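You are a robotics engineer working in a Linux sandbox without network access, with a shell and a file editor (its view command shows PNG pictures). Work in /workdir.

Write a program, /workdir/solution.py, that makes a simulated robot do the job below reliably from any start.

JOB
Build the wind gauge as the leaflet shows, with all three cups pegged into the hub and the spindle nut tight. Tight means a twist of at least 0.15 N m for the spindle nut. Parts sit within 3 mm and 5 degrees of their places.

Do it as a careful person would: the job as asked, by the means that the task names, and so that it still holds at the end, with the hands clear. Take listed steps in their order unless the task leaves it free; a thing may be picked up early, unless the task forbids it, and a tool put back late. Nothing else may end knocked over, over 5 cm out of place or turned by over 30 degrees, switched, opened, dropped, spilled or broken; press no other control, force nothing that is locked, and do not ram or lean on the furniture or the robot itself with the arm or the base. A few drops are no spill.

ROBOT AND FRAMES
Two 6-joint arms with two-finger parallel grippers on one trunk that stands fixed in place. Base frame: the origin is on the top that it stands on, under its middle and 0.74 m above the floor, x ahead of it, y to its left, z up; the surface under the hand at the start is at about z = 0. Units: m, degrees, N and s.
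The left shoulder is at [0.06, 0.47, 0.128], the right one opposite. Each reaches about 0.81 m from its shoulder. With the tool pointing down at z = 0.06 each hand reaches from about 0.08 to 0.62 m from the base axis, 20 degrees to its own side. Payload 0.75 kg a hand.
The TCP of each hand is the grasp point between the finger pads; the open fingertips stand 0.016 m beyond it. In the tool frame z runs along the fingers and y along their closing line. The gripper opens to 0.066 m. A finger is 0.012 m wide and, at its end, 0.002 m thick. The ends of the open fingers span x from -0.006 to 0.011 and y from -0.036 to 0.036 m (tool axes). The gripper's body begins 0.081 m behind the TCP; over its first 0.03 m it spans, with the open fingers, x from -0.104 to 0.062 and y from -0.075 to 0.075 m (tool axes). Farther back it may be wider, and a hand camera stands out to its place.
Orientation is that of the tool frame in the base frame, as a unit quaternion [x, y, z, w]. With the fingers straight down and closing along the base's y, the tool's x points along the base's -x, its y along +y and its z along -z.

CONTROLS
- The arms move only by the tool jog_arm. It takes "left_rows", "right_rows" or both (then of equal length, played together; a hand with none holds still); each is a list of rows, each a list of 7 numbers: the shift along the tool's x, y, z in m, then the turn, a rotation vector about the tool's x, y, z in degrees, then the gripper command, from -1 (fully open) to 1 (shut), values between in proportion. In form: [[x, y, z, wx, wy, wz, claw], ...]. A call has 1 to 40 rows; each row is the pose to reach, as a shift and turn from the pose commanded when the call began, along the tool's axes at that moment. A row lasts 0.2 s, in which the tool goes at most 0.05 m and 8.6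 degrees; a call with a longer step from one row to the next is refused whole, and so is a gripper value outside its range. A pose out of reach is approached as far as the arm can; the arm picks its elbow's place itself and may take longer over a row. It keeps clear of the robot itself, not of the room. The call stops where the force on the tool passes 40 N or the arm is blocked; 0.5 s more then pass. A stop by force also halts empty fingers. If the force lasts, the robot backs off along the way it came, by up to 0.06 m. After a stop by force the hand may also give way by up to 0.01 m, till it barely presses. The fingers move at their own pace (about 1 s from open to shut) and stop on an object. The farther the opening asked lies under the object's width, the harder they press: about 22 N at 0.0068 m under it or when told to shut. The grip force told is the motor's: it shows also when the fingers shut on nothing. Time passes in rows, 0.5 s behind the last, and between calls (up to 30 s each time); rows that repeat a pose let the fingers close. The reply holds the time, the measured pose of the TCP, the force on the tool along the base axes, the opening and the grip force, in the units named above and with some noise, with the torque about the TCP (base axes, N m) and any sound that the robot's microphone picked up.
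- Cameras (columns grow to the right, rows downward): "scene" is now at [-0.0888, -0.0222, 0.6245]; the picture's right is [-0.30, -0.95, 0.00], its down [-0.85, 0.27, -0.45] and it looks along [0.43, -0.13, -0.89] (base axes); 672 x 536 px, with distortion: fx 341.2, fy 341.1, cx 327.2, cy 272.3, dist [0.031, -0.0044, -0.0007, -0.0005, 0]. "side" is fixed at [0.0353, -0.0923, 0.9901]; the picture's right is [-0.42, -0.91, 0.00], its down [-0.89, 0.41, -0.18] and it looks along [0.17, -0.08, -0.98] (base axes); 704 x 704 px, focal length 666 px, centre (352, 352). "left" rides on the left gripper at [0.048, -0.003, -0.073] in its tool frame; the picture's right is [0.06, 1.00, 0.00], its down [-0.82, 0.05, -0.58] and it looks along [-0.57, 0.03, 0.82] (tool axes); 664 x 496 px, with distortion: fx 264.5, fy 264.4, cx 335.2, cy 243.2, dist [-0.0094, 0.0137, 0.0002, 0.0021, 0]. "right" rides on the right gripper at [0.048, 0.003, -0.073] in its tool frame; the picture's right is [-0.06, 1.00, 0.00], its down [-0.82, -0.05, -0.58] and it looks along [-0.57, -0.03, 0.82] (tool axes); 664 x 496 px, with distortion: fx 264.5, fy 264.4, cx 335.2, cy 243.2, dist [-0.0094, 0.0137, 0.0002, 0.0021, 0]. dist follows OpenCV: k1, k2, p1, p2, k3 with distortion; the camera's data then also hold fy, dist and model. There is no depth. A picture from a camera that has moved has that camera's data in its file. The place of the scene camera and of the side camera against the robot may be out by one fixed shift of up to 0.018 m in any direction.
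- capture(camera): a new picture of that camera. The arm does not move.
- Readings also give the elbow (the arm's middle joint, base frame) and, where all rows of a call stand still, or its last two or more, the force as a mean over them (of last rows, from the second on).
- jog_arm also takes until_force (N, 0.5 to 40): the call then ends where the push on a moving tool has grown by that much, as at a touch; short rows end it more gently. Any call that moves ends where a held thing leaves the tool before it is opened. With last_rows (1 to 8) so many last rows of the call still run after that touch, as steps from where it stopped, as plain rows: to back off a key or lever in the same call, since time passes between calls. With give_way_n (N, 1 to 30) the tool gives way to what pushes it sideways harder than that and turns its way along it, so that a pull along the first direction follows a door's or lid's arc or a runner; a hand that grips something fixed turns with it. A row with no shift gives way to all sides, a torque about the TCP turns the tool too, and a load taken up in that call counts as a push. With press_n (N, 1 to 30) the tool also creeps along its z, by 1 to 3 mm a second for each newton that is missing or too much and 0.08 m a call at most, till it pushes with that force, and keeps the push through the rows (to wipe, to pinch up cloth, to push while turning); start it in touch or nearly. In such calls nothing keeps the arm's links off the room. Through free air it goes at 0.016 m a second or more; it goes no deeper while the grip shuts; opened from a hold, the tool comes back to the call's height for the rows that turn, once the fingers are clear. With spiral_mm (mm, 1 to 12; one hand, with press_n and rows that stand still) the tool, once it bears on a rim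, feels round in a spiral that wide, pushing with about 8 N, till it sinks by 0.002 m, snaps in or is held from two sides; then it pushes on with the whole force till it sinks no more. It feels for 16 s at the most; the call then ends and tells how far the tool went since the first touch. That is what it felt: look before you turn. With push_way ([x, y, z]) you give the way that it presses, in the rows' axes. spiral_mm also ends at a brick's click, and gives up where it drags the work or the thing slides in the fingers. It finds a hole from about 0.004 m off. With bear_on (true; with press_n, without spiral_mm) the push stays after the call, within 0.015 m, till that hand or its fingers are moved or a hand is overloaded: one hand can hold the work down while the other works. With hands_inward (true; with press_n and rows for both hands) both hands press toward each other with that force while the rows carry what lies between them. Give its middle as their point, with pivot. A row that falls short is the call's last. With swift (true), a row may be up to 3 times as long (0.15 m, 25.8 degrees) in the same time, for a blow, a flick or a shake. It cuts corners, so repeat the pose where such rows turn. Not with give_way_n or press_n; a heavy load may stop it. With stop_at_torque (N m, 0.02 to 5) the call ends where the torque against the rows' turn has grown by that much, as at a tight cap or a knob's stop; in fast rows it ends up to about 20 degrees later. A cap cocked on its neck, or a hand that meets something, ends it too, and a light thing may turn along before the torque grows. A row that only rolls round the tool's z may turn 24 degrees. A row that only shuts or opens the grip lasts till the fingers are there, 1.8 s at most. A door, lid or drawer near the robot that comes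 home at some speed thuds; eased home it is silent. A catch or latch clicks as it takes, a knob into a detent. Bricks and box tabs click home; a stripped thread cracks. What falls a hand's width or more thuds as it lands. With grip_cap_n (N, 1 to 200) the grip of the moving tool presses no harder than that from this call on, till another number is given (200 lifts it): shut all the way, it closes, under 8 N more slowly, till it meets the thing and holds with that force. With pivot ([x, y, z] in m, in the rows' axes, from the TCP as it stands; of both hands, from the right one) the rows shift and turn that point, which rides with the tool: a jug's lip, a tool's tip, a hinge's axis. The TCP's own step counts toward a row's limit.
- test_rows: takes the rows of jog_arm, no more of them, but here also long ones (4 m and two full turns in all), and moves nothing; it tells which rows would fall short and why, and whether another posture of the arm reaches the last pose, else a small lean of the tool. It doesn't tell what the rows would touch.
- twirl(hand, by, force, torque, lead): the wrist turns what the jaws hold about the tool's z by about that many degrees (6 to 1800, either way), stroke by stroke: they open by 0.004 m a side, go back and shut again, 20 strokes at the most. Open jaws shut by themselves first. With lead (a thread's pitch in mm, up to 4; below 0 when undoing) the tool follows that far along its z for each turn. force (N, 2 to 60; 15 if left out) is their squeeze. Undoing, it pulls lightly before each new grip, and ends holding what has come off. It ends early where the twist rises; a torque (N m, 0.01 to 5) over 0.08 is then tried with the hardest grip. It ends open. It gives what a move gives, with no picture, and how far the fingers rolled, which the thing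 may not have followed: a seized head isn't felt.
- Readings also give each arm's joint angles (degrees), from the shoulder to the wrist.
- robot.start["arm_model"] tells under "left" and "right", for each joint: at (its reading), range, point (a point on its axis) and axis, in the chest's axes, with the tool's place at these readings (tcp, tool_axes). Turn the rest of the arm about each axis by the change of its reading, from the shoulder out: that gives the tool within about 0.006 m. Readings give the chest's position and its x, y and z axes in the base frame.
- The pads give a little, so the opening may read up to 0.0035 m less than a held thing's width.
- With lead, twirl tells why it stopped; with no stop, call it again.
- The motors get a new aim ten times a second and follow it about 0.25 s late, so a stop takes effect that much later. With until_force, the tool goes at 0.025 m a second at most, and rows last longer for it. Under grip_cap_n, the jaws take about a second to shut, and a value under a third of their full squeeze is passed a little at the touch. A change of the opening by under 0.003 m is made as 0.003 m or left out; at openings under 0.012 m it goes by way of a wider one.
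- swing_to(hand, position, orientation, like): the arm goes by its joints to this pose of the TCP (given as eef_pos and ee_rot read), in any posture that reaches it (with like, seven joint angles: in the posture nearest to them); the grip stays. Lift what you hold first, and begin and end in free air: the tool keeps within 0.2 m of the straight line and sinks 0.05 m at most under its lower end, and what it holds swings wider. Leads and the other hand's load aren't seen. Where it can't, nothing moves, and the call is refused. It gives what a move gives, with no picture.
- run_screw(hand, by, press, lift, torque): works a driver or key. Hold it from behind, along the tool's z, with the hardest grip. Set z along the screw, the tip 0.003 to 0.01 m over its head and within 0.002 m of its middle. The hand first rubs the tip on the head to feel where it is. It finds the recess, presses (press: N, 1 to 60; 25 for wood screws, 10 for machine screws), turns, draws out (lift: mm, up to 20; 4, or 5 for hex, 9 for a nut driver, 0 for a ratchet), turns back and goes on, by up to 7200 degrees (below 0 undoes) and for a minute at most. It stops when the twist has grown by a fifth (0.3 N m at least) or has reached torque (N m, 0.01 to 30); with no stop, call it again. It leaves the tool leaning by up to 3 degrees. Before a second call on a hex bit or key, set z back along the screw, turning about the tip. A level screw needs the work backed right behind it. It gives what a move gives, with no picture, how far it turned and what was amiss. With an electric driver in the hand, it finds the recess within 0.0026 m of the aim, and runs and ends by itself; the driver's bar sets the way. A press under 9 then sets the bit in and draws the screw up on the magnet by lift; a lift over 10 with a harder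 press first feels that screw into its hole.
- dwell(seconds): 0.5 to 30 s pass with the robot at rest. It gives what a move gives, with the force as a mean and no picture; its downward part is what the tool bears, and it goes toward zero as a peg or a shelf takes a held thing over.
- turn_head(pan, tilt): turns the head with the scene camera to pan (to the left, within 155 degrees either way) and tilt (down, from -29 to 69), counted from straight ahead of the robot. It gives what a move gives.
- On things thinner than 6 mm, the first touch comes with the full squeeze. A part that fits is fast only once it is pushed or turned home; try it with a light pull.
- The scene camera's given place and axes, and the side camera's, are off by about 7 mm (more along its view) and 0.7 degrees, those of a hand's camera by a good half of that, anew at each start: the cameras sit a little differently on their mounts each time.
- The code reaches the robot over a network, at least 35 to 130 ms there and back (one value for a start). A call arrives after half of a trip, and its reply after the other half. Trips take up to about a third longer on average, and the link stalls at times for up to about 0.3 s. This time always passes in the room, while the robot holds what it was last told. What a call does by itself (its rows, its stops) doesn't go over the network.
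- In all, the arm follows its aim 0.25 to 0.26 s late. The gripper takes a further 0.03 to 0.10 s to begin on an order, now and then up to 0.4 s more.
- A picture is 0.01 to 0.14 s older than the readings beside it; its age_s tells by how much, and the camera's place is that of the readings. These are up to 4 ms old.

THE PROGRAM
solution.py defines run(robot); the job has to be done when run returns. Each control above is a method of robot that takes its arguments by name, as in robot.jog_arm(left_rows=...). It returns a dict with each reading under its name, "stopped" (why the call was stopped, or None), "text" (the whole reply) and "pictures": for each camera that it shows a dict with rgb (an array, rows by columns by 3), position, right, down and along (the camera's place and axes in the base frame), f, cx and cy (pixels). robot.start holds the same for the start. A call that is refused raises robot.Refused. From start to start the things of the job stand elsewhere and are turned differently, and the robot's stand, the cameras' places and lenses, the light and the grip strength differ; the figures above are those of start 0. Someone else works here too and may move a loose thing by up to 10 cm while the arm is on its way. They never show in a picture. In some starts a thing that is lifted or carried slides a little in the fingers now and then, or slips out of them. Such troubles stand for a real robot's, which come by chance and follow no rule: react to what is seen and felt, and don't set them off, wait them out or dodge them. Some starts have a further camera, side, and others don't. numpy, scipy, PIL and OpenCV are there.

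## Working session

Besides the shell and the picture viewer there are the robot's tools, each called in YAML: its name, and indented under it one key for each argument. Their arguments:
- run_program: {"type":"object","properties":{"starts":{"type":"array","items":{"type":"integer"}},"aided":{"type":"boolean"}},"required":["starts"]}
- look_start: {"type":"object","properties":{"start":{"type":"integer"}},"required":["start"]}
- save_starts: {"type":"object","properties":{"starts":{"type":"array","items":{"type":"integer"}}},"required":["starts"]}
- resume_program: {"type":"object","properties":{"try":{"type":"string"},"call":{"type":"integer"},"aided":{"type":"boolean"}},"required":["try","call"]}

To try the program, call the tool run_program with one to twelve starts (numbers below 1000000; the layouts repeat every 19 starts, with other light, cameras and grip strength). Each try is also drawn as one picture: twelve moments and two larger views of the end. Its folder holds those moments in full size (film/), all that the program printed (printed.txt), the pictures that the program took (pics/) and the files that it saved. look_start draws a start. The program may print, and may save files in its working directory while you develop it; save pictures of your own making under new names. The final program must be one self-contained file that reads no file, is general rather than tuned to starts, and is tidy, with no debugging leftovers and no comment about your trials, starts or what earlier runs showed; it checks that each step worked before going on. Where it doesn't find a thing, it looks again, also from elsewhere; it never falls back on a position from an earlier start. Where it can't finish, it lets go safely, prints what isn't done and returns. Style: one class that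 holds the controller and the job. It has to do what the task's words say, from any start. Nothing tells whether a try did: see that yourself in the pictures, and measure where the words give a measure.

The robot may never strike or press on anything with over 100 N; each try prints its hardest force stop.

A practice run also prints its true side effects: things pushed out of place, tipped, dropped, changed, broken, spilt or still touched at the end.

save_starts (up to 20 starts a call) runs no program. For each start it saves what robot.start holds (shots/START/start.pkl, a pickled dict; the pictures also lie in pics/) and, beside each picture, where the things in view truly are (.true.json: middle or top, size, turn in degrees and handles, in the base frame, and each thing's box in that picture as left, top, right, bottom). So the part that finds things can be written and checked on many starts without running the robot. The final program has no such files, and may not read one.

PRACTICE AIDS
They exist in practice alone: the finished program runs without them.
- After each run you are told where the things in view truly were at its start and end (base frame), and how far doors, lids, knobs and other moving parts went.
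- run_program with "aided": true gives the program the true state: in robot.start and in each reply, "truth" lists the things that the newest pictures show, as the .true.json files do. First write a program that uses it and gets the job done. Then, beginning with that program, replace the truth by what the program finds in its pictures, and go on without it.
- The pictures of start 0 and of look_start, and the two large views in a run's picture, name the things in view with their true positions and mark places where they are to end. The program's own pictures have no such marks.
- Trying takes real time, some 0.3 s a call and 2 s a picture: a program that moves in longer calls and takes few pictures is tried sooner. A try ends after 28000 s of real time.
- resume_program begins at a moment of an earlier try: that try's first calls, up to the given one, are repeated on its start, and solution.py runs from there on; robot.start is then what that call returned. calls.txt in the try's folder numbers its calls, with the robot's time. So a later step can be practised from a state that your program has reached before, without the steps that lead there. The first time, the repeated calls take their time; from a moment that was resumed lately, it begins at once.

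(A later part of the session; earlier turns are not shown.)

```bash
cd /workdir && ls && wc -l src/*
```

```text
ba.py
build.py
cal026_1.pkl
cal026_15.pkl
cal026_2.pkl
cal026_3.pkl
cal026_4.pkl
cal026_6.pkl
cal026_7.pkl
cal026_8.pkl
camerr.pkl
crop.py
dev.py
e1.py
e2.py
e3.py
e4.py
e5.py
e6.py
e7.py
e8.py
ed.py
ex
fingerfit.pkl
fitfinger.py
fitfinger_model.py
fitparts.py
geo.py
harness.py
kin.py
layouts.py
lg.sh
mont.py
mount.pkl
off.py
old
p0.pkl
p1.pkl
p2.pkl
parts.py
pics
r39.sh
runs
shots
sight_a.pkl
sight_b.pkl
sight_c.pkl
solution.py
src
st.py
start0
t1.py
t10.py
t11.py
t12.py
t2.py
t20.py
t21.py
t22.py
t23.py
t24.py
t25.py
t26.py
t27.py
t28.py
t3.py
t30.py
t31.py
t32.py
t33.py
t34.py
t35.py
t36.py
t37.py
t38.py
t39.py
t4.py
t40.py
t41.py
t42.py
t43.py
t44.py
t45.py
t46.py
t47.py
t48.py
t49.py
t5.py
t50.py
t51.py
t52.py
t6.py
t60.py
t61.py
t62.py
t63.py
t64.py
t65.py
t66.py
t67.py
t7.py
t8.py
t9.py
v
vis.py
wrap1.py
wrap2.py
  185 src/a_geometry.py
  178 src/b_shapes.py
  189 src/c_vision.py
  280 src/d_motion.py
  283 src/e_seeing.py
   96 src/f_planning.py
  355 src/g_handling.py
  122 src/h_job.py
 1688 total
```

```bash
cd /workdir && cat src/h_job*
```

```text
    # ------------------------------------------------------------ the job

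    def undone(self):
        """The kinds of the parts still to be fitted, in the leaflet's order."""
        return [kind for i, kind in enumerate(ORDER) if ORDER[:i + 1].count(kind) > len(self.parts(kind, True))]

    def make_room(self, first):
        """Moves the parts that the finished rotor would keep a hand from, but for the one that is fitted first."""
        rotor = apply(self.foot.T, lathe(*[(r, z) for r in (60, 90, 116) for z in (96, 120, 145)], n=60) * MM)
        for thing in [t for t in self.standing(first) if t.kind in PARTS and not t.fitted and self.off_axis(t) < 0.3]:
            points = self.obstacles(thing)
            now, later = self.picks(thing, points), self.picks(thing, np.vstack([points, rotor]))
            log('room', thing.kind, now and now[0].cost, later and later[0].cost)
            if now and (not later or later[0].cost > now[0].cost + 6):
                self.move_away(now[0])

    def move_away(self, plan):
        self.pick(plan)
        self.lift(plan.arm)
        self.set_aside(plan.arm)

    def uncover(self):
        """Takes the cap off again, as no cup goes in under it."""
        cap = self.parts('cap', True)[0]
        picks = self.picks(cap, self.obstacles(cap))
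        if self.parts('nut', True) or not picks:
            raise Setback('a cup is missing under the cap')
        cap.fitted = False
        self.move_away(picks[0])

    def fit(self, kind):
        """Takes one step toward fitting a part of this kind."""
        if kind == 'cup' and self.parts('cap', True):
            self.uncover()
        self.survey()
        if not self.parts(kind, False):
            raise Setback(f'the {kind} is not to be seen')
        thing = min(self.parts(kind, False), key=lambda t: self.off_axis(t) + (tilt(t.T) < 45) + self.whim() / 10)
        if kind == 'cup' and not self.parts('cup', True) and not self.setbacks:
            self.make_room(thing)
        off = gap(self.nearest_seat(kind, thing.T), thing.T)
        stuck = norm(off[:2]) < 5 * MM and 0.07 < thing.T[2, 3] < RIMS[kind] - 2 * MM and tilt(thing.T) < 15
        plan = self.plan(thing, [0] if stuck else span(150, 15))
        if plan and plan.seat and plan.seat.turn:
            self.turn_rotor(plan.seat.turn)
            plan = self.plan(thing)
        if plan is None:
            if self.parts('cup', True):
                self.turn_rotor(50)
            self.forget(thing)
            raise Setback(f'no hand can get at the {kind}')
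        log('plan', kind, plan.arm.hand, plan.cost, plan.total, plan.q / DEG, plan.grasp.T[:3, 2])
        self.pick(plan)
        if stuck:
            self.push_home(plan.arm)
        else:
            self.lift(plan.arm)
            self.put_on(plan.arm)
        before = len(self.undone())
        self.check_gauge()
        if len(self.undone()) >= before:
            raise Setback(f'the {kind} does not sit right')

    def free_hands(self):
        """Takes the hands out of the work and puts down what they hold."""
        for arm in self.arms.values():
            if not arm.parked:
                if not arm.held and arm.claw == 1 and arm.opening > 3 * MM:
                    self.set_jaws(arm, min(arm.opening + 0.016, OPEN))
                self.back_off(arm, 0.08)
                if arm.held:
                    self.set_aside(arm)

    def recover(self):
        """Finds out how things stand after a setback."""
        self.free_hands()
        if self.calibrated:
            try:
                self.check_gauge()
            except Setback:
                self.find_foot()
                self.check_gauge()

    def build(self):
        troubled, total = False, 0
        while not self.tight and self.setbacks < 8 and total < 25:
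            try:
                if troubled:
                    self.recover()
                    troubled = False
                if not self.calibrated:
                    self.calibrate()
                    self.calibrated = True
                    self.survey()
                elif self.undone():
                    self.fit(self.undone()[0])
                else:
                    self.tighten()
                self.setbacks = 0
                log_state(self)
            except (Setback, ValueError, self.robot.Refused) as why:
                print('Setback:', why)
                troubled, total, self.setbacks = True, total + 1, self.setbacks + 1
        self.finish()

    def finish(self):
        """Lets go, takes the hands clear and tells how the job stands."""
        try:
            if not self.tight:
                self.free_hands()
            for arm in self.arms.values():
                self.park(arm)
        except (Setback, self.robot.Refused) as why:
            print('The hands could not be taken clear:', why)
        if self.tight:
            print('The wind gauge is built and its nut is tight.')
        else:
            print('Not done:', ', '.join([f'fitting the {kind}' for kind in self.undone()] + ['tightening the nut']))


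def run(robot):
    WindGaugeBuilder(robot).build()
```

```bash
cd /workdir && cat src/f_planning*
```

```text
    # ------------------------------------------------------------ planning

    def spin(self, degrees):
        """A turn about the spindle."""
        return self.foot.T @ pose(about(Z, degrees)) @ inv(self.foot.T)

    def off_axis(self, thing):
        return norm(thing.T[:2, 3] - self.foot.T[:2, 3])

    def rotor(self):
        return self.parts('hub', True) + self.parts('cup', True)

    def on_spindle(self, kind, yaw=0):
        return self.foot.T @ pose(about(Z, yaw), PARTS[kind].seat * Z)

    def free_sockets(self):
        hub, *cups = self.rotor()
        return [hub.T @ S for S in SOCKETS if all(norm(cup.T[:2, 3] - (hub.T @ S)[:2, 3]) > 0.012 for cup in cups)]

    def nearest_seat(self, kind, T):
        """The place on the gauge that a part at T is nearest to."""
        if kind == 'cup':
            return min(self.free_sockets(), key=lambda S: norm(gap(S, T) * [1, 1, 0, 0, 0, 0.01]))
        return self.on_spindle(kind, heading(T[:3, 0]))

    def seats(self, thing, turns=(0,)):
        """The poses that a part may take on the gauge after a turn of the rotor, with what is then in the way."""
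        if thing.kind != 'cup':
            points = self.obstacles(thing)
            return [Record(T=self.on_spindle(thing.kind, yaw), turn=0, points=points) for yaw in range(0, 360, 15)]
        still = self.obstacles(thing, *self.rotor())
        rotor = np.vstack([apply(t.T, t.shape.cloud) for t in self.rotor()])
        return [Record(T=self.spin(by) @ T, turn=by, points=np.vstack([still, apply(self.spin(by), rotor)]))
                for by in turns for T in self.free_sockets()]

    @staticmethod
    def way_in(kind, T, hold):
        """The tool's poses for putting a held part at T: viewing that place, high and low over it, there, leaving."""
        there = shift(0.5 * MM * Z) @ T @ inv(hold)
        if kind == 'cup':
            aside = shift(0.055 * Z) @ there @ shift([0.012, 0.025 * there[2, 2], -0.03 * norm(there[:2, 2])])
            high = shift((aside - there)[2, 3] * Z) @ there
            return [aside, high, shift(0.024 * Z) @ there, there, there @ shift(-0.05 * Z)]
        over = shift((SPINDLE_TIP + 0.02 - T[2, 3]) * Z) @ there
        return [shift(-0.04 * unit(there[:3, 0] * [1, 1, 0])) @ over, over, over, there, over]

    def best_seat(self, arm, kind, hold, seats):
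        """The cost, the first posture and the seat with which a part so held is best put on."""
        best = np.inf, None, None
        for seat in seats if hold[2, 2] < 0.2 else ():
            extra = 2 * (seat.turn != 0) + abs(seat.turn) / 200 + self.whim() / 2
            path = self.way_in(kind, shift(MM * Z) @ seat.T, hold)
            cost, q = self.effort(arm, path, seat.points, wide(PARTS[kind].width), best[0] - extra)
            if q is not None:
                best = cost + extra, q, seat
        return best

    def picks(self, thing, points):
        """The ways to pick up a part, the best first."""
        found, worst = [], np.inf
        for grasp in grasps(thing.kind):
            T = thing.T @ grasp.T
            for arm in self.arms.values() if T[2, 2] < -0.55 or T[2, 3] > 0.07 else ():
                path = [T @ shift(-0.07 * Z), T @ shift(-0.03 * Z), T, shift(0.03 * Z) @ T]
                own = grasp.cost + (angle(T[:3, 2], -Z) / 35) ** 2 + self.whim()
                more, q = self.effort(arm, path, points, wide(grasp.width), worst - own)
                if q is not None:
                    found.append(Record(cost=own + more, arm=arm, thing=thing, grasp=grasp, q=q,
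                                        seat=None, total=np.inf))
                    worst = min(worst, own + more + 12)
        return sorted(found, key=lambda pick: pick.cost)

    def plan(self, thing, turns=(0,)):
        """The best way to pick up a part; its seat is None where it cannot be put on from that hold."""
        picks, seats, known = self.picks(thing, self.obstacles(thing)), self.seats(thing, turns), {}
        for pick in picks:
            hold = inv(pick.grasp.T)
            key = pick.arm.hand, *np.round(hold[:3, 2:], 4).ravel()
            if key not in known and pick.cost < min(p.total for p in picks):
                known[key] = self.best_seat(pick.arm, thing.kind, hold, seats)
            more, _, pick.seat = known.get(key, (np.inf, None, None))
            pick.total = pick.cost + more
        return min(picks, key=lambda pick: pick.total, default=None)

    def free_places(self, arm):
        """Flat, empty places within an arm's easy reach and beyond the rotor's, the nearest first."""
        P = grid(np.arange(0.14, 0.5, 0.03), np.arange(-0.6, 0.6, 0.03), [0])
        points, reach = self.obstacles(), norm((P - arm.base)[:, :2])
        room = np.min(norm(P[:, None, :2] - points[::3, :2]), axis=1)
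        size = np.ptp(arm.held.shape.V[:, 0]) / 2
        crowded = short_of(size + 0.04, room) + short_of(0.18 + size, norm(P - self.foot.T[:3, 3]))
        awkward = short_of(0.25, reach) + short_of(reach, 0.48)
        uneven = self.ground(P, size + 0.015) != self.ground(P, -size - 0.015)
        cost = norm(P - self.tool(arm)[:3, 3] * [1, 1, 0]) + 6 * crowded + 4 * awkward + 0.4 * uneven
        P[:, 2] = self.ground(P)
        return P[np.argsort(cost)]
```

```bash
cd /workdir && cat src/d_motion*
```

```text
# ---------------------------------------------------------------- the controller and the job

TIGHT, FIRM = 0.15, 0.24  # the least twist on the nut and the one aimed for, in N m
STROKE = 290  # degrees
NUT_DOWN = 0.1412  # the nut's underside is lower than this once it is on the cap
WALL = 0.58  # the arms go no farther to the left than the robot's own base
PARKED = {'left': [0.3, 0.42, 0.25], 'right': [0.3, -0.47, 0.25]}
ORDER = ('bearing', 'hub', 'cup', 'cup', 'cup', 'cap', 'nut')
MAST = lathe(*[(58 if z < 90 else 35, z) for z in range(0, 600, 20)], n=24) * MM
ARM_BASE = lathe(*[(100 if z < 30 else 70, z) for z in range(0, 190, 20)], n=24) * MM
TRUNK = np.vstack([MAST] + [ARM_BASE + SHOULDER[hand] * [1, 1, 0] for hand in SIDE])


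class Setback(Exception):
    """A step did not work out."""


class WindGaugeBuilder:
    def __init__(self, robot):
        self.robot = robot
        self.arms = {hand: Record(hand=hand, base=SHOULDER[hand], offset=np.zeros(6), trim=np.zeros((2, 6)), claw=-1.0,
                                  held=None, hold=None, parked=False, adrift=True, fell_short=False) for hand in SIDE}
        self.left, self.right = self.arms['left'], self.arms['right']
        self.note(robot.start)
        for arm in self.arms.values():
            arm.mount = inv(self.tool(arm)) @ camera_pose(robot.start['pictures'][arm.hand])
            arm.aim = self.command(arm, arm.read)
        self.things, self.boards, self.fixtures = [], [], [TRUNK]
        self.foot, self.scene_shift, self.calibrated, self.tight = None, np.zeros(3), False, False
        self.setbacks, self.dice = 0, np.random.default_rng(0)

    # ------------------------------------------------------------ readings

    def note(self, reply):
        """Takes in a reply; the joint angles are refined by the finer reading of the tool's pose."""
        for hand, arm in self.arms.items():
            q = DEG * np.delete(reply[hand + '_joint angles'], 2) * mirror(hand)
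            told = pose(Rotation.from_quat(reply[hand + '_ee_rot']).as_matrix(), reply[hand + '_eef_pos'])
            frames, weight = links(SHOULDER[hand], q), np.repeat([1 / (0.1 * MM), 1 / (0.05 * DEG)], 3)
            A = np.vstack([jacobian(frames, frames[-1][:3, 3]) * weight[:, None], np.eye(6) / (0.04 * DEG)])
            arm.read = q + np.linalg.lstsq(A, np.r_[gap(frames[-1], told) * weight, np.zeros(6)], rcond=None)[0]
            arm.opening, arm.twist = max(reply[hand + '_grip_width'], 0.0), reply[hand + '_torque'][2]
        return reply

    def after_move(self, arm, reply, in_contact=False):
        """Keeps track of the commanded pose and of what the hand holds."""
        self.note(reply)
        arm.fell_short = 'out of reach' in reply['text']
        if reply['stopped'] or arm.fell_short or in_contact:
            arm.aim, arm.adrift = self.command(arm, self.joints(arm)), True
        if arm.held and arm.opening < 0.5 * PARTS[arm.held.kind].width:
            lost, arm.held = arm.held, None
            self.forget(lost)
            raise Setback(f'the {lost.kind} slipped out of the fingers')
        return reply

    @staticmethod
    def joints(arm):
        return arm.read + arm.offset

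    def tool(self, arm):
        return tool_at(arm.base, self.joints(arm))

    def forget(self, thing):
        self.things = [t for t in self.things if t is not thing]

    def parts(self, kind, fitted):
        return [t for t in self.things if t.kind == kind and t.fitted == fitted]

    def standing(self, *skip):
        """The things that no hand holds, but for those to skip."""
        return [t for t in self.things if not any(t is s for s in (*skip, self.left.held, self.right.held))]

    def doubtful(self):
        """The parts on the gauge that are not known to sit right."""
        return [t for t in self.standing() if not t.fitted and t.T[2, 3] > 0.07]

    # ------------------------------------------------------------ moving

    @staticmethod
    def command(arm, q, way=0.0):
        """The pose to ask for so that the soft joints, moving that way, end at q."""
        lead = sag(q) + way * (FRICTION + np.where(way > 0, arm.trim[0], arm.trim[1]))
        return tool_at(SHOULDER[arm.hand], q - arm.offset + lead)

    def jog(self, arm, aims, **options):
        """Plays commanded poses as rows."""
        path = []
        for A, B in zip([arm.aim] + aims, aims):
            step = gap(A, B)
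            count = int(max(norm(step[:3]) / 0.045, norm(step[3:]) / (8.2 * DEG))) + 1
            path += [moved(A, step * (k + 1) / count) for k in range(count)]
        while path:
            steps = [inv(arm.aim) @ T for T in path[:40]]
            rows = [[*map(float, D[:3, 3]), *map(float, rotvec(D) / DEG), float(arm.claw)] for D in steps]
            reply = self.robot.jog_arm(**{arm.hand + '_rows': rows}, **options)
            arm.aim, path = path[:40][-1], path[40:]
            if self.after_move(arm, reply, 'press_n' in options)['stopped'] or arm.fell_short:
                break
        return reply

    def restate_aim(self, arm, q):
        """Commands the aim outright, in the posture nearest to q: rows only shift it, and a push displaces it."""
        reply = self.robot.swing_to(hand=arm.hand, position=arm.aim[:3, 3].tolist(),
                                    orientation=Rotation.from_matrix(arm.aim[:3, :3]).as_quat().tolist(),
                                    like=np.insert(q * mirror(arm.hand) / DEG, 2, 0).tolist())
        arm.adrift = False
        return self.after_move(arm, reply)

    def aims_toward(self, arm, q):
        """Commanded poses, a row apart, that take the joints to these angles."""
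        way, qs = np.sign(q - self.joints(arm)), between(self.joints(arm), q, 60)
        aims = [self.command(arm, p, way) for p in qs]
        steps = map(gap, aims, aims[1:])
        rows = np.cumsum([0] + [max(norm(step[:3]) / 0.035, norm(step[3:]) / (6.8 * DEG)) for step in steps])
        ends = np.linspace(0, rows[-1], 2 + int(rows[-1]))[1:]
        return [self.command(arm, p, way) for p in np.column_stack([np.interp(ends, rows, joint) for joint in qs.T])]

    def swing(self, arm, q, returning=False):
        """Moves the joints to these angles, and back again if the arm does not get there."""
        start = self.joints(arm)
        for _ in range(3):
            stopped = self.jog(arm, self.aims_toward(arm, q))['stopped']
            if stopped or not arm.fell_short:
                break
        stopped = stopped or arm.fell_short
        if not stopped and (arm.adrift or np.abs(self.joints(arm) - q).max() > 12 * DEG):
            log('resync', arm.hand, (self.joints(arm) - q) / DEG, start / DEG, q / DEG)
            stopped = self.restate_aim(arm, q)['stopped']
        if stopped:
            if not returning:
                self.swing(arm, start, True)
            raise Setback(f'the {arm.hand} arm was stopped on its way')

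    def slide(self, arm, goal, speed=0.06, learn=False):
        """Moves the tool along a straight line."""
        start, q = self.tool(arm), self.joints(arm)
        whole = gap(start, goal)
        count = int(max(norm(whole[:3]) / (0.2 * speed), norm(whole[3:]) / (5 * DEG))) + 1
        aims = []
        for k in range(1, count + 1):
            last, q = q, posture_near(arm.base, moved(start, whole * k / count), q)
            if q is None or np.abs(q - last).max() > 40 * DEG:
                raise Setback(f'the {arm.hand} arm cannot reach that far')
            way = np.clip((q - last) * count / (0.1 * DEG), -1, 1)
            aims.append(self.command(arm, q, way))
        if self.jog(arm, aims + aims[-1:])['stopped']:
            raise Setback(f'the {arm.hand} hand met something')
        if learn:
            short = np.clip((q - self.joints(arm)) * np.sign(way), -0.25 * DEG, 0.25 * DEG) * (np.abs(way) == 1)
            arm.trim = np.clip(arm.trim + 0.8 * short * [way > 0, way < 0], -FRICTION, 0.8 * DEG)

    def settle(self, arm, goal, within=0.6 * MM, tries=7):
        """Moves the tool through free air and corrects till it is there."""
        for _ in range(tries):
            error = gap(self.tool(arm), goal)
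            if norm(error[:3]) < within and norm(error[3:]) < within / 0.08:
                break
            self.slide(arm, goal, learn=True)

    def roll(self, arm, degrees, pivot=0.0, **options):
        """Turns the hand about a line along its fingers, so far along the tool's x."""
        line = shift(pivot * X)
        angles = [*np.linspace(0, degrees, 2 + int(abs(degrees) / 8))[1:], degrees, degrees]
        return self.jog(arm, [arm.aim @ line @ pose(about(Z, a)) @ inv(line) for a in angles], **options)

    def set_jaws(self, arm, opening):
        claw = 1 - 2 * opening / OPEN
        for _ in range(2):
            if claw != arm.claw or opening and abs(arm.opening - opening) > 4 * MM:
                arm.claw = claw
                self.jog(arm, [arm.aim] * 2)

    def grip(self, arm, width):
        """Shuts the fingers, and opens them again unless they then hold something of this width."""
        self.set_jaws(arm, 0)
        if arm.opening > width + 2 * MM:
            self.jog(arm, [arm.aim] * 2)
        log('shut', arm.opening / MM)
        if abs(arm.opening - width) > 3.5 * MM:
            self.set_jaws(arm, wide(width))
            raise Setback('the fingers did not get hold')

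    # ------------------------------------------------------------ keeping clear

    def obstacles(self, *skip):
        return np.vstack([apply(t.T, t.shape.cloud) for t in self.standing(*skip)] + self.fixtures)

    def ground(self, P, margin=3 * MM):
        """The height of the table or board under points."""
        on = [(np.abs(apply(inv(T), P)[..., :2]) < SHAPES['board'].V.max(0)[:2] + margin).all(-1) for T in self.boards]
        return BOARD_TOP * np.any(on, axis=0)

    def clearance(self, arm, q, points, opening, load=None):
        """How far the fingers with their load and the rest of the arm are from the points, and all from the ground.

        A load is a shape and its pose in the hand.
        """
        frames = links(arm.base, q)
        T, elbow, wrist = frames[-1], frames[2][:3, 3], frames[4][:3, 3]
        along = np.clip((points - elbow) @ (wrist - elbow) / FOREARM ** 2, 0, 1)
        forearm = norm(points - elbow - along[:, None] * (wrist - elbow)).min()
        room = np.array([0.04, min(forearm, WALL - elbow[1], WALL - wrist[1]) - 0.05, wrist[2] - 0.06])
        points = points[norm(points - T[:3, 3]) < 0.27]
        pieces = [(1, BODY, T)] + [(0, FINGER, T @ F) for F in fingers(opening)]
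        if load:
            pieces.append((0, load[0], T @ load[1]))
        for i, shape, place in pieces:
            P, corners = apply(inv(place), points), apply(place, shape.V)
            near = P[((P > shape.V.min(0) - 0.04) & (P < shape.V.max(0) + 0.04)).all(1)]
            room[i] = min(room[i], distance(shape, near).min(initial=0.04), WALL - corners[:, 1].max())
            room[2] = min(room[2], np.min(corners[:, 2] - self.ground(corners)) - 0.008 * i)
        return room

    def effort(self, arm, path, points, opening, below=np.inf):
        """The cost of taking the tool through these poses, and the first posture; none unless it costs below that."""
        best = below, None
        for first in postures(arm.base, path[0]):
            qs = [first]
            for T in path[1:]:
                q = posture_near(arm.base, T, qs[-1])
                if q is not None and np.abs(q - qs[-1]).max() < 50 * DEG:
                    qs.append(q)
            cost = max(map(strain, qs))
            if len(qs) == len(path) and cost < best[0]:
                room = np.min([self.clearance(arm, q, points, opening) for q in qs], axis=0) / MM
                cost += short_of([12, 30, 1], room) ** 2 @ [1 / 25, 1 / 90, 1 / 4]
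                if np.all(room > [0.5 - min(self.setbacks, 2), 5, -7]) and cost < best[0]:
                    best = cost, first
        return best

    def travel(self, arm, q):
        """Swings to joint angles by the first way that keeps clear of everything; the other arm makes room first."""
        other = self.left if arm is self.right else self.right
        arm.parked = True
        self.park(other)
        arm.parked = False
        points, start = self.obstacles(), self.joints(arm)
        room = lambda p: self.clearance(arm, p, points, arm.opening, arm.held and (arm.held.shape, arm.hold))
        need = np.min([[0.022, 0.025, 0.07], room(start) - 2 * MM, room(q) - 2 * MM], axis=0)
        ways = [[]] + [[self.raised(arm, p, height) for p in ends]
                       for height in (0.14, 0.2, 0.26, 0.33) for ends in ([start], [q], [start, q])]
        ways += [[*way[:1], self.home(arm), *way[1:]] for way in ways[::3]]
        best = -np.inf, None
        for way in ways:
            stops = [start, *way, q]
            spare = min(np.min(room(p) - need) for a, b in zip(stops, stops[1:])
                        for p in between(a, b, 2 + int(np.abs(b - a) @ [30, 30, 20, 12, 12, 6])))
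            if spare > best[0]:
                best = spare, stops
            if spare >= 0:
                break
        log('way', len(best[1]), best[0] / MM, need / MM)
        if best[0] < -0.012:
            raise Setback(f'there is no clear way for the {arm.hand} arm')
        for a, b in zip(best[1], best[1][1:]):
            if np.abs(b - a).max() > 0.2 * DEG:
                self.swing(arm, b)

    @staticmethod
    def raised(arm, q, height):
        """The posture lifted toward a height, as far as the arm reaches."""
        T = tool_at(arm.base, q)
        for _ in range(int((height - T[2, 3]) / 0.02)):
            T = shift(0.02 * Z) @ T
            higher = posture_near(arm.base, T, q)
            if higher is None or np.abs(higher - q).max() > 30 * DEG:
                higher = q - [0, 2.5 * DEG, 0, 0, 0, 0]
                T = tool_at(arm.base, higher)
            q = higher
        return q

    @staticmethod
    def home(arm):
        return min(postures(arm.base, pose(down(), PARKED[arm.hand])), key=strain)

    def park(self, arm):
        if not arm.parked:
            self.travel(arm, self.home(arm))
            arm.parked = True
```

```bash
cd /workdir && cat src/g_handling*
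```

```text
    # ------------------------------------------------------------ handling the parts

    def pick(self, plan):
        """Goes to a part, correcting its place on the way, and grips it."""
        arm, thing, grasp = plan.arm, plan.thing, plan.grasp
        back = lambda distance: thing.T @ grasp.T @ shift(-distance * Z)
        self.travel(arm, plan.q)
        self.forget(thing)
        for distance, opening, reach in ((0.07, OPEN, 14), (0.03, wide(grasp.width), 3)):
            self.set_jaws(arm, opening)
            self.settle(arm, back(distance), distance / 25)
            view = self.look(arm)
            T = self.search(thing, [view], [thing.T], grid(span(reach, 1), span(reach, 1), [0]) * MM)[0][1]
            lean = 2 if tilt(T) > 0.5 else 0.01
            T, share = self.refine(thing, T, [view], (2, 2, 0.6, lean, lean, 4), (4, 3, 2, 2))
            log_fit('pick', thing, [view], share, gap(thing.T, T) * U, T=T)
            if share < max(0.5 - 0.05 * self.setbacks, 0.3):
                raise Setback(f'the {thing.kind} is no longer where it was')
            thing.T = T
        self.settle(arm, back(0.012), 0.8 * MM, 4)
        self.settle(arm, back(0), 1.2 * MM, 2)
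        log('at grasp', gap(back(0), self.tool(arm)) * U)
        self.grip(arm, grasp.width)
        self.things.append(thing)
        arm.held, arm.hold = thing, inv(self.tool(arm)) @ thing.T
        arm.hold[1, 3] -= apply(arm.hold @ grasp.T, PAD)[1]

    def lift(self, arm):
        thing = arm.held
        threaded = thing.kind != 'cup' and self.off_axis(thing) < 0.015
        height = max(0.03, threaded * (SPINDLE_TIP + 0.015 - thing.T[2, 3]))
        self.slide(arm, shift(height * Z) @ self.tool(arm), 0.03)
        self.sight_load(arm, self.look(arm))

    def sight_load(self, arm, view):
        """Sees how the held part sits in the fingers."""
        thing, tool = arm.held, self.tool(arm)
        fit = lambda T: self.refine(thing, T, [view], (1.5, 0.4, 0.8, 1, 3, 1), (5, 3, 2, 2), tool[:3, :3])
        T, share = fit(tool @ arm.hold)
        if share < 0.8:
            swung = [tool @ shift(PAD) @ pose(about(Y, a)) @ shift(-PAD) @ arm.hold for a in span(50, 5)]
            found = self.search(thing, [view], swung, grid(span(9, 1), [0], span(7, 1)) * MM @ tool[:3, :3].T)
            T, share = max([(T, share + 0.1)] + [fit(T) for _, T in found[:3]], key=lambda f: f[1])
        log_fit('load', thing, [view], share, gap(arm.hold, inv(tool) @ T) * U, T=T)
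        if share > 0.5:
            arm.hold = inv(tool) @ T

    def let_go(self, arm, leave):
        """Opens the fingers, keeps them evenly beside the part and takes them away."""
        thing, arm.held, held_at = arm.held, None, self.tool(arm)
        thing.T = held_at @ arm.hold
        self.set_jaws(arm, wide(arm.opening))
        aside = (inv(self.tool(arm)) @ held_at)[1, 3]
        log('opened', (inv(held_at) @ self.tool(arm))[:3, 3] / MM)
        if abs(aside) > 1.5 * MM:
            self.slide(arm, self.tool(arm) @ shift(aside * Y))
        self.slide(arm, leave)
        log('left', gap(leave, self.tool(arm)) * U)

    def set_aside(self, arm):
        """Puts the held part down in a free place: the right way up, or else on its side, or else upside down."""
        thing, points, best = arm.held, self.obstacles(), (np.inf, None, None)
        up = arm.hold[:3, :3] @ (BOWL_UP[2] if thing.kind == 'cup' else Z)
        rests = ((0, 0), (170, 5)) if thing.kind == 'cup' else ((0, 0), (86, 25), (180, 50))
        for rank, place in enumerate(self.free_places(arm)[:8]):
            for yaw, lean in grid(np.arange(0, 360, 30), span(65, 5)):
                R = down(yaw, lean)
                corners = apply(arm.hold, thing.shape.V) @ R.T
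                T = pose(R, place - np.r_[(corners.min(0) + corners.max(0))[:2] / 2, corners[:, 2].min() - 1.5 * MM])
                own = rank + min(cost + ((angle(R @ up, Z) - rest) / 8) ** 2 for rest, cost in rests) + self.whim()
                if own < best[0]:
                    path = [shift(0.06 * Z) @ T, T, T @ shift(-0.05 * Z)]
                    cost, q = self.effort(arm, path, points, wide(arm.opening), best[0] - own)
                    best = best if q is None else (own + cost, q, T)
        _, q, T = best
        if q is None:
            raise Setback(f'there is no place to put the {thing.kind} down')
        self.travel(arm, q)
        self.sight_load(arm, self.look(arm))
        corners = apply(T @ arm.hold, thing.shape.V)
        T = shift((1.5 * MM - np.min(corners[:, 2] - self.ground(corners, 0))) * Z) @ T
        self.settle(arm, shift(0.012 * Z) @ T, 1.5 * MM, 3)
        self.settle(arm, T, 1.2 * MM, 2)
        self.let_go(arm, T @ shift(-0.05 * Z))
        self.forget(thing)
        self.inspect(thing.kind, apply(thing.T, thing.shape.heart), None)

    def lower(self, arm, goal, height):
        """Lowers the held part from that height over the goal, feeling round on a rim. Tells whether it got there."""
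        start, felt, enough = height, 0, 3.2 * MM
        while height > 0:
            height = max(height - (3 * MM if start - height < 0.032 or height < 0.008 else 6 * MM), 0)
            self.slide(arm, shift(height * Z) @ goal, 0.02)
            left = self.tool(arm)[2, 3] - goal[2, 3]
            if left > max(height + 2.8 * MM, enough):
                log('blocked', left / MM, height / MM)
                if felt == 2:
                    break
                felt += 1
                self.jog(arm, [arm.aim] * 2, press_n=6, spiral_mm=4, push_way=(-arm.aim[2, :3]).tolist())
                height = self.tool(arm)[2, 3] - goal[2, 3]
                log('felt', gap(goal, self.tool(arm)) * U)
                self.restate_aim(arm, self.joints(arm))
                log('eased', gap(goal, self.tool(arm)) * U, self.robot.last[arm.hand + '_contact_force'])
                if height > left - 1.5 * MM:
                    break
                goal = shift(gap(goal, self.tool(arm))[:3] * [1, 1, 0]) @ goal
        log('lowered', arm.held.kind, (self.tool(arm)[2, 3] - goal[2, 3]) / MM)
        return self.tool(arm)[2, 3] - goal[2, 3] < enough

    def pegged(self, arm, goal):
        """Tells whether the held cup's peg has entered the socket; one that misses swivels in the fingers.

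        Once it has, the cup must not be lifted again, or the hub would come with it.
        """
        self.sight_load(arm, self.look(arm))
        return self.tool(arm)[2, 3] - goal[2, 3] < 0.012 and tilt(self.tool(arm) @ arm.hold) < 32

    def put_on(self, arm):
        """Brings the held part over the spindle or a socket, as the hand's camera shows it, and lowers it there."""
        thing = arm.held
        for _ in range(4):
            _, q, seat = self.best_seat(arm, thing.kind, arm.hold, self.seats(thing))
            if seat is None:
                break
            planned = self.way_in(thing.kind, seat.T, arm.hold)
            self.travel(arm, q)
            self.settle(arm, planned[0], 2 * MM, 3)
            view = self.look(arm)
            self.sight_load(arm, view)
            self.find_turn([view], 24)
            T = self.register(view) @ (self.nearest_seat(thing.kind, seat.T) if thing.kind == 'cup' else seat.T)
            _, high, over, there, leave = self.way_in(thing.kind, T, arm.hold)
            if norm(gap(planned[3], there)[3:]) > 10 * DEG:
                continue
            height = RIMS[thing.kind] + 4 * MM - PARTS[thing.kind].seat
            self.slide(arm, high)
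            self.settle(arm, over, 1.5 * MM, 3)
            self.settle(arm, shift(height * Z) @ there, 0.4 * MM)
            log_truth('over', arm)
            home = self.lower(arm, there, height)
            if self.pegged(arm, there) if thing.kind == 'cup' else home:
                return self.let_go(arm, leave)
            self.slide(arm, high, 0.03)
        self.set_aside(arm)
        raise Setback(f'the {thing.kind} had to be put down for a better hold')

    def push_home(self, arm):
        """Lowers a part that was stuck on its way down."""
        thing, tool = arm.held, self.tool(arm)
        height = max(thing.T[2, 3] - PARTS[thing.kind].seat, 3 * MM)
        self.lower(arm, shift(-height * Z) @ tool, height)
        self.let_go(arm, self.way_in(thing.kind, self.tool(arm) @ arm.hold, arm.hold)[-1])

    # ------------------------------------------------------------ checking the gauge

    def register(self, view):
        """Sets a view right against the gauge and refines the rotor's turn. Gives the gauge's seeming move."""
        seen = [t for t in self.things if t.fitted and t.kind in ('foot', 'bearing', 'hub', 'cap')]
        top = apply(self.foot.T, 0.1 * Z)
        across = unit(np.cross(top - view.T[:3, 3], view.T[:3, 1]))
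        shifts = grid(span(10, 1), span(10, 1)) * MM @ [across, unit(np.cross(top - view.T[:3, 3], across))]
        score = sum(self.scores(t, [view], [t.T], shifts)[0] for t in seen) - 5 * norm(shifts)
        whole = lambda x: shift(top + shifts[score.argmax()]) @ nudge(np.r_[x[:5], 0]) @ shift(-top)
        place = lambda x, t: inv(view.T) @ whole(x) @ self.spin(x[5] / DEG * (t.kind == 'hub')) @ t.T
        terms = [(view, t.shape, lambda x, t=t: place(x, t), self.blockers(view, t)) for t in seen]
        x, share = fit_edges(terms, np.array([1.5, 1.5, 1.5, 0.6, 0.6, 4]) * np.repeat([MM, DEG], 3), (6, 4, 3, 2, 2))
        view.T = inv(whole(x)) @ view.T
        self.note_turn(x[5] / DEG)
        log_fit('gauge', None, [view], share, (apply(whole(x), top) - top) / MM, x[3:] / DEG)
        if share < 0.45:
            raise Setback('the gauge is not where it was')
        return whole(x)

    def turning(self):
        """The hub and the cups on it, also those that are not yet known to sit right."""
        return self.rotor() + [t for t in self.doubtful() if t.kind == 'cup']

    def note_turn(self, degrees):
        for thing in self.turning():
            thing.T = self.spin(degrees) @ thing.T

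    def find_turn(self, views, reach):
        """Finds roughly how far the rotor has turned."""
        rotor, things = self.turning(), self.things
        turns = span(reach if 1 < len(rotor) < 4 else min(reach, 60), 3)
        self.things = [t for t in things if not any(t is part for part in rotor)]
        score = sum(self.scores(t, views, [self.spin(by) @ t.T for by in turns], STILL)[:, 0] for t in rotor)
        self.things = things
        log('rotor turned', turns[np.argmax(score - 0.06 * np.abs(turns) / reach)], np.max(score))
        self.note_turn(turns[np.argmax(score - 0.06 * np.abs(turns) / reach)])

    def view_gauge(self):
        """Looks at the gauge from two sides, and finds it and its rotor's turn anew."""
        point = apply(self.foot.T, 0.11 * Z)
        aim = np.mean([point] + [apply(t.T, t.shape.middle) for t in self.doubtful()], axis=0)
        views = []
        for _ in range(2):
            views.append(self.look_at(aim, views, slant=42, away=0.14))
        best = self.search(self.foot, views, [self.foot.T], grid(span(30, 2), span(30, 2), [0]) * MM)[0][1]
        if norm(gap(self.foot.T, best)[:3]) > 5 * MM:
            self.move_gauge(best @ inv(self.foot.T))
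        self.find_turn(views, 180)
        M = shift(np.mean([apply(self.register(view), point) - point for view in views], axis=0) * [1, 1, 0])
        self.move_gauge(M)
        for view in views:
            view.T = M @ view.T
        return views

    def check_gauge(self):
        """Brings the record of what sits on the gauge up to date."""
        views, expected = self.view_gauge(), [t.kind for t in self.doubtful()]
        for thing in self.rotor():
            shown = np.mean([outline(v, thing.shape, inv(v.T) @ thing.T, self.blockers(v, thing)).shown for v in views])
            score = self.search(thing, views, [thing.T], grid(*[span(6, 2)] * 3) * MM)[0][0]
            log('seen', thing.kind, shown, score)
            if shown > 0.4 and score < 0.25 * shown or not self.parts('hub', True):
                self.forget(thing)
        for thing in self.doubtful():
            self.forget(thing)
        for kind in self.undone():
            if self.lacks(kind) and kind in expected + self.undone()[:1]:
                self.confirm(kind, views)

    def likely_poses(self, kind):
        """How a further part of this kind may sit on the gauge: straight poses, askew ones, and shifts of either."""
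        if kind == 'cup':
            seats = self.free_sockets()
            return ([T @ pose(about(Y, droop)) for T in seats for droop in (0, 4)],
                    [T @ pose(about(Y, droop), [0.006, 0, 0.01]) for T in seats for droop in range(10, 130, 10)],
                    grid(span(2, 2), span(2, 2), np.arange(-2, 20, 2)) * MM)
        yaws = range(0, 120 if kind == 'hub' else 1, 6)
        return ([self.on_spindle(kind, yaw) for yaw in yaws],
                [self.on_spindle(kind) @ pose(R) for R in resting([10], yaws[::2])],
                grid([0], [0], np.arange(-8 if kind == 'nut' else 0, (SPINDLE_TIP - PARTS[kind].seat) / MM + 1)) * MM)

    def confirm(self, kind, views):
        """Looks for a further part of this kind on the gauge, and notes whether it sits right."""
        thing = Record(kind=kind, shape=SHAPES[kind], fitted=False)
        straight, askew, shifts = self.likely_poses(kind)
        found = [self.search(thing, views, straight, some)[0] for some in (shifts, shifts[shifts[:, 2] <= 0])]
        fits = [(*self.refine(thing, T, views, (1, 1, 2, 3, 3, 5), (4, 3, 2, 2)), score) for score, T in found]
        least = max(fit[1] for fit in fits) + 0.1
        if least < 0.85:
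            found = self.search(thing, views, askew, shifts)[:12]
            others = [(*self.refine(thing, T, views, (3, 3, 3, 6, 6, 8)), score) for score, T in found]
            log('askew', least - 0.1, max(fit[1] for fit in others))
            fits += [fit for fit in others if fit[1] > least]
        thing.T, share, _ = max(fits, key=lambda fit: fit[1])
        seat = self.nearest_seat(kind, thing.T)
        off = gap(seat, thing.T)
        log_fit('confirm', thing, views, share, max(f[2] for f in fits), off * U)
        if max(fit[2] for fit in fits) > 0.15 and share > 0.5:
            level = tilt(thing.T) < 7 or kind in ('bearing', 'nut')
            thing.fitted = bool(level and norm(off[:2]) < 3.5 * MM and off[2] < 2.7 * MM)
            if thing.fitted:
                thing.T = shift(off[2] * Z * (kind == 'nut')) @ seat
            self.things.append(thing)

    # ------------------------------------------------------------ turning about the spindle

    def reach_down(self, tips, yaws, by, opening, pivot=0.0):
        """Brings a hand down over the spindle, its tips at that height, at a yaw from which it can roll so far."""
        best, points, point = (np.inf,), self.obstacles(*self.rotor()), apply(self.foot.T, (tips + 0.016) * Z)
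        for arm in self.arms.values():
            for yaw in yaws:
                path = [pose(down(yaw - a), point) @ shift(-pivot * X) for a in np.linspace(0, by, 9)]
                path.insert(0, shift((SPINDLE_TIP + 0.025 - tips) * Z) @ path[0])
                cost, q = self.effort(arm, path, points, opening, best[0])
                best = best if q is None else (cost, arm, q, *path[:2])
        if len(best) == 1:
            raise Setback('no hand reaches straight down to the spindle')
        _, arm, q, above, T = best
        self.travel(arm, q)
        self.set_jaws(arm, opening)
        self.settle(arm, above, 1.5 * MM, 3)
        T = pose(T[:3, :3], apply(self.register(self.look(arm)), T[:3, 3]))
        self.settle(arm, shift(0.008 * Z) @ T, 0.8 * MM, 4)
        self.settle(arm, T, 0.8 * MM, 3)
        return arm, T

    def back_off(self, arm, distance):
        """Draws the hand back along its fingers, or straight up with a load, as far as the arm reaches."""
        way = Z if arm.held else -self.tool(arm)[:3, 2]
        goals = [shift(d * way) @ self.tool(arm) for d in np.arange(distance, 0, -0.01)]
        goal = next((T for T in goals if (q := posture_near(arm.base, T, self.joints(arm))) is not None
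                     and np.abs(q - self.joints(arm)).max() < 50 * DEG), None)
        if goal is not None:
            self.slide(arm, goal, 0.04)

    def turn_rotor(self, degrees):
        """Turns the rotor by the hub's boss or, once the cups hide that, by pushing a cup's arm with the fingertips."""
        if self.free_sockets():
            width = PARTS['hub'].width
            yaws = [heading(T[:3, 0]) + side for T in self.free_sockets() for side in (-90, 90)]
            arm, _ = self.reach_down(PARTS['hub'].seat + 0.024, yaws, -degrees, wide(width), PAD[0])
            self.grip(arm, width)
            self.roll(arm, -degrees, PAD[0])
            self.set_jaws(arm, wide(width))
        else:
            sweep = degrees + 25 * np.sign(degrees)
            yaws = [heading(cup.T[:3, 0]) - 35 * np.sign(degrees) for cup in self.parts('cup', True)]
            arm, _ = self.reach_down(PARTS['cup'].seat + 0.012, yaws, -sweep, 0, 0.05)
            self.roll(arm, -sweep, 0.05)
            self.roll(arm, 12 * np.sign(degrees), 0.05)
        self.note_turn(degrees)
        self.back_off(arm, 0.06)
        self.check_gauge()

    def tighten(self):
        """Runs the nut down stroke by stroke, then turns it on in small steps till the twist is high enough."""
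        width = PARTS['nut'].width
        opening = wide(width)
        arm, T = self.reach_down(0.142, range(0, 360, 5), STROKE, opening)
        friction, twists = [], []
        for _ in range(6):
            self.roll(arm, 3)
            friction.append(arm.twist)
        log('friction', friction)
        first = self.joints(arm)[5] - 18 * DEG
        for _ in range(20):
            self.roll(arm, (first - self.joints(arm)[5]) / DEG)
            self.settle(arm, T, 0.8 * MM, 3)
            self.grip(arm, width)
            self.slide(arm, shift(-1.5 * MM * Z) @ self.tool(arm))
            seated = self.roll(arm, STROKE, stop_at_torque=0.05)['stopped']
            log_truth('stroke', arm, seated, arm.twist)
            self.set_jaws(arm, opening)
            if seated:
                self.roll(arm, (first - self.joints(arm)[5]) / DEG)
                self.settle(arm, T @ shift(-PAD[0] * X), 0.6 * MM)
                self.grip(arm, width)
                twists.append(self.feel_twist(arm, np.mean(friction[1:])))
                self.set_jaws(arm, opening)
                if twists[-1] >= FIRM or np.sum(np.array(twists) > (TIGHT + FIRM) / 2 - 0.01) >= 3:
                    break
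        self.back_off(arm, 0.04)
        if max(twists, default=0) < TIGHT:
            raise Setback('the nut does not come tight')
        self.parts('nut', True)[0].fitted = False
        self.check_gauge()
        if self.undone():
            raise Setback(f'the {self.undone()[0]} does not sit right')
        if self.parts('nut', True)[0].T[2, 3] > NUT_DOWN:
            raise Setback('the nut is not down on the cap')
        self.tight = True

    def feel_twist(self, arm, friction):
        """Turns on in small steps till the twist is firm. Gives the highest twist felt."""
        felt = []
        while len(felt) < 2 or len(felt) < 12 and np.mean(felt[-2:]) < FIRM:
            self.roll(arm, 2.5, PAD[0])
            felt.append(arm.twist - friction)
        log_truth('twist', arm, felt)
        return np.max(np.convolve(felt, [0.5, 0.5], 'valid'))
```

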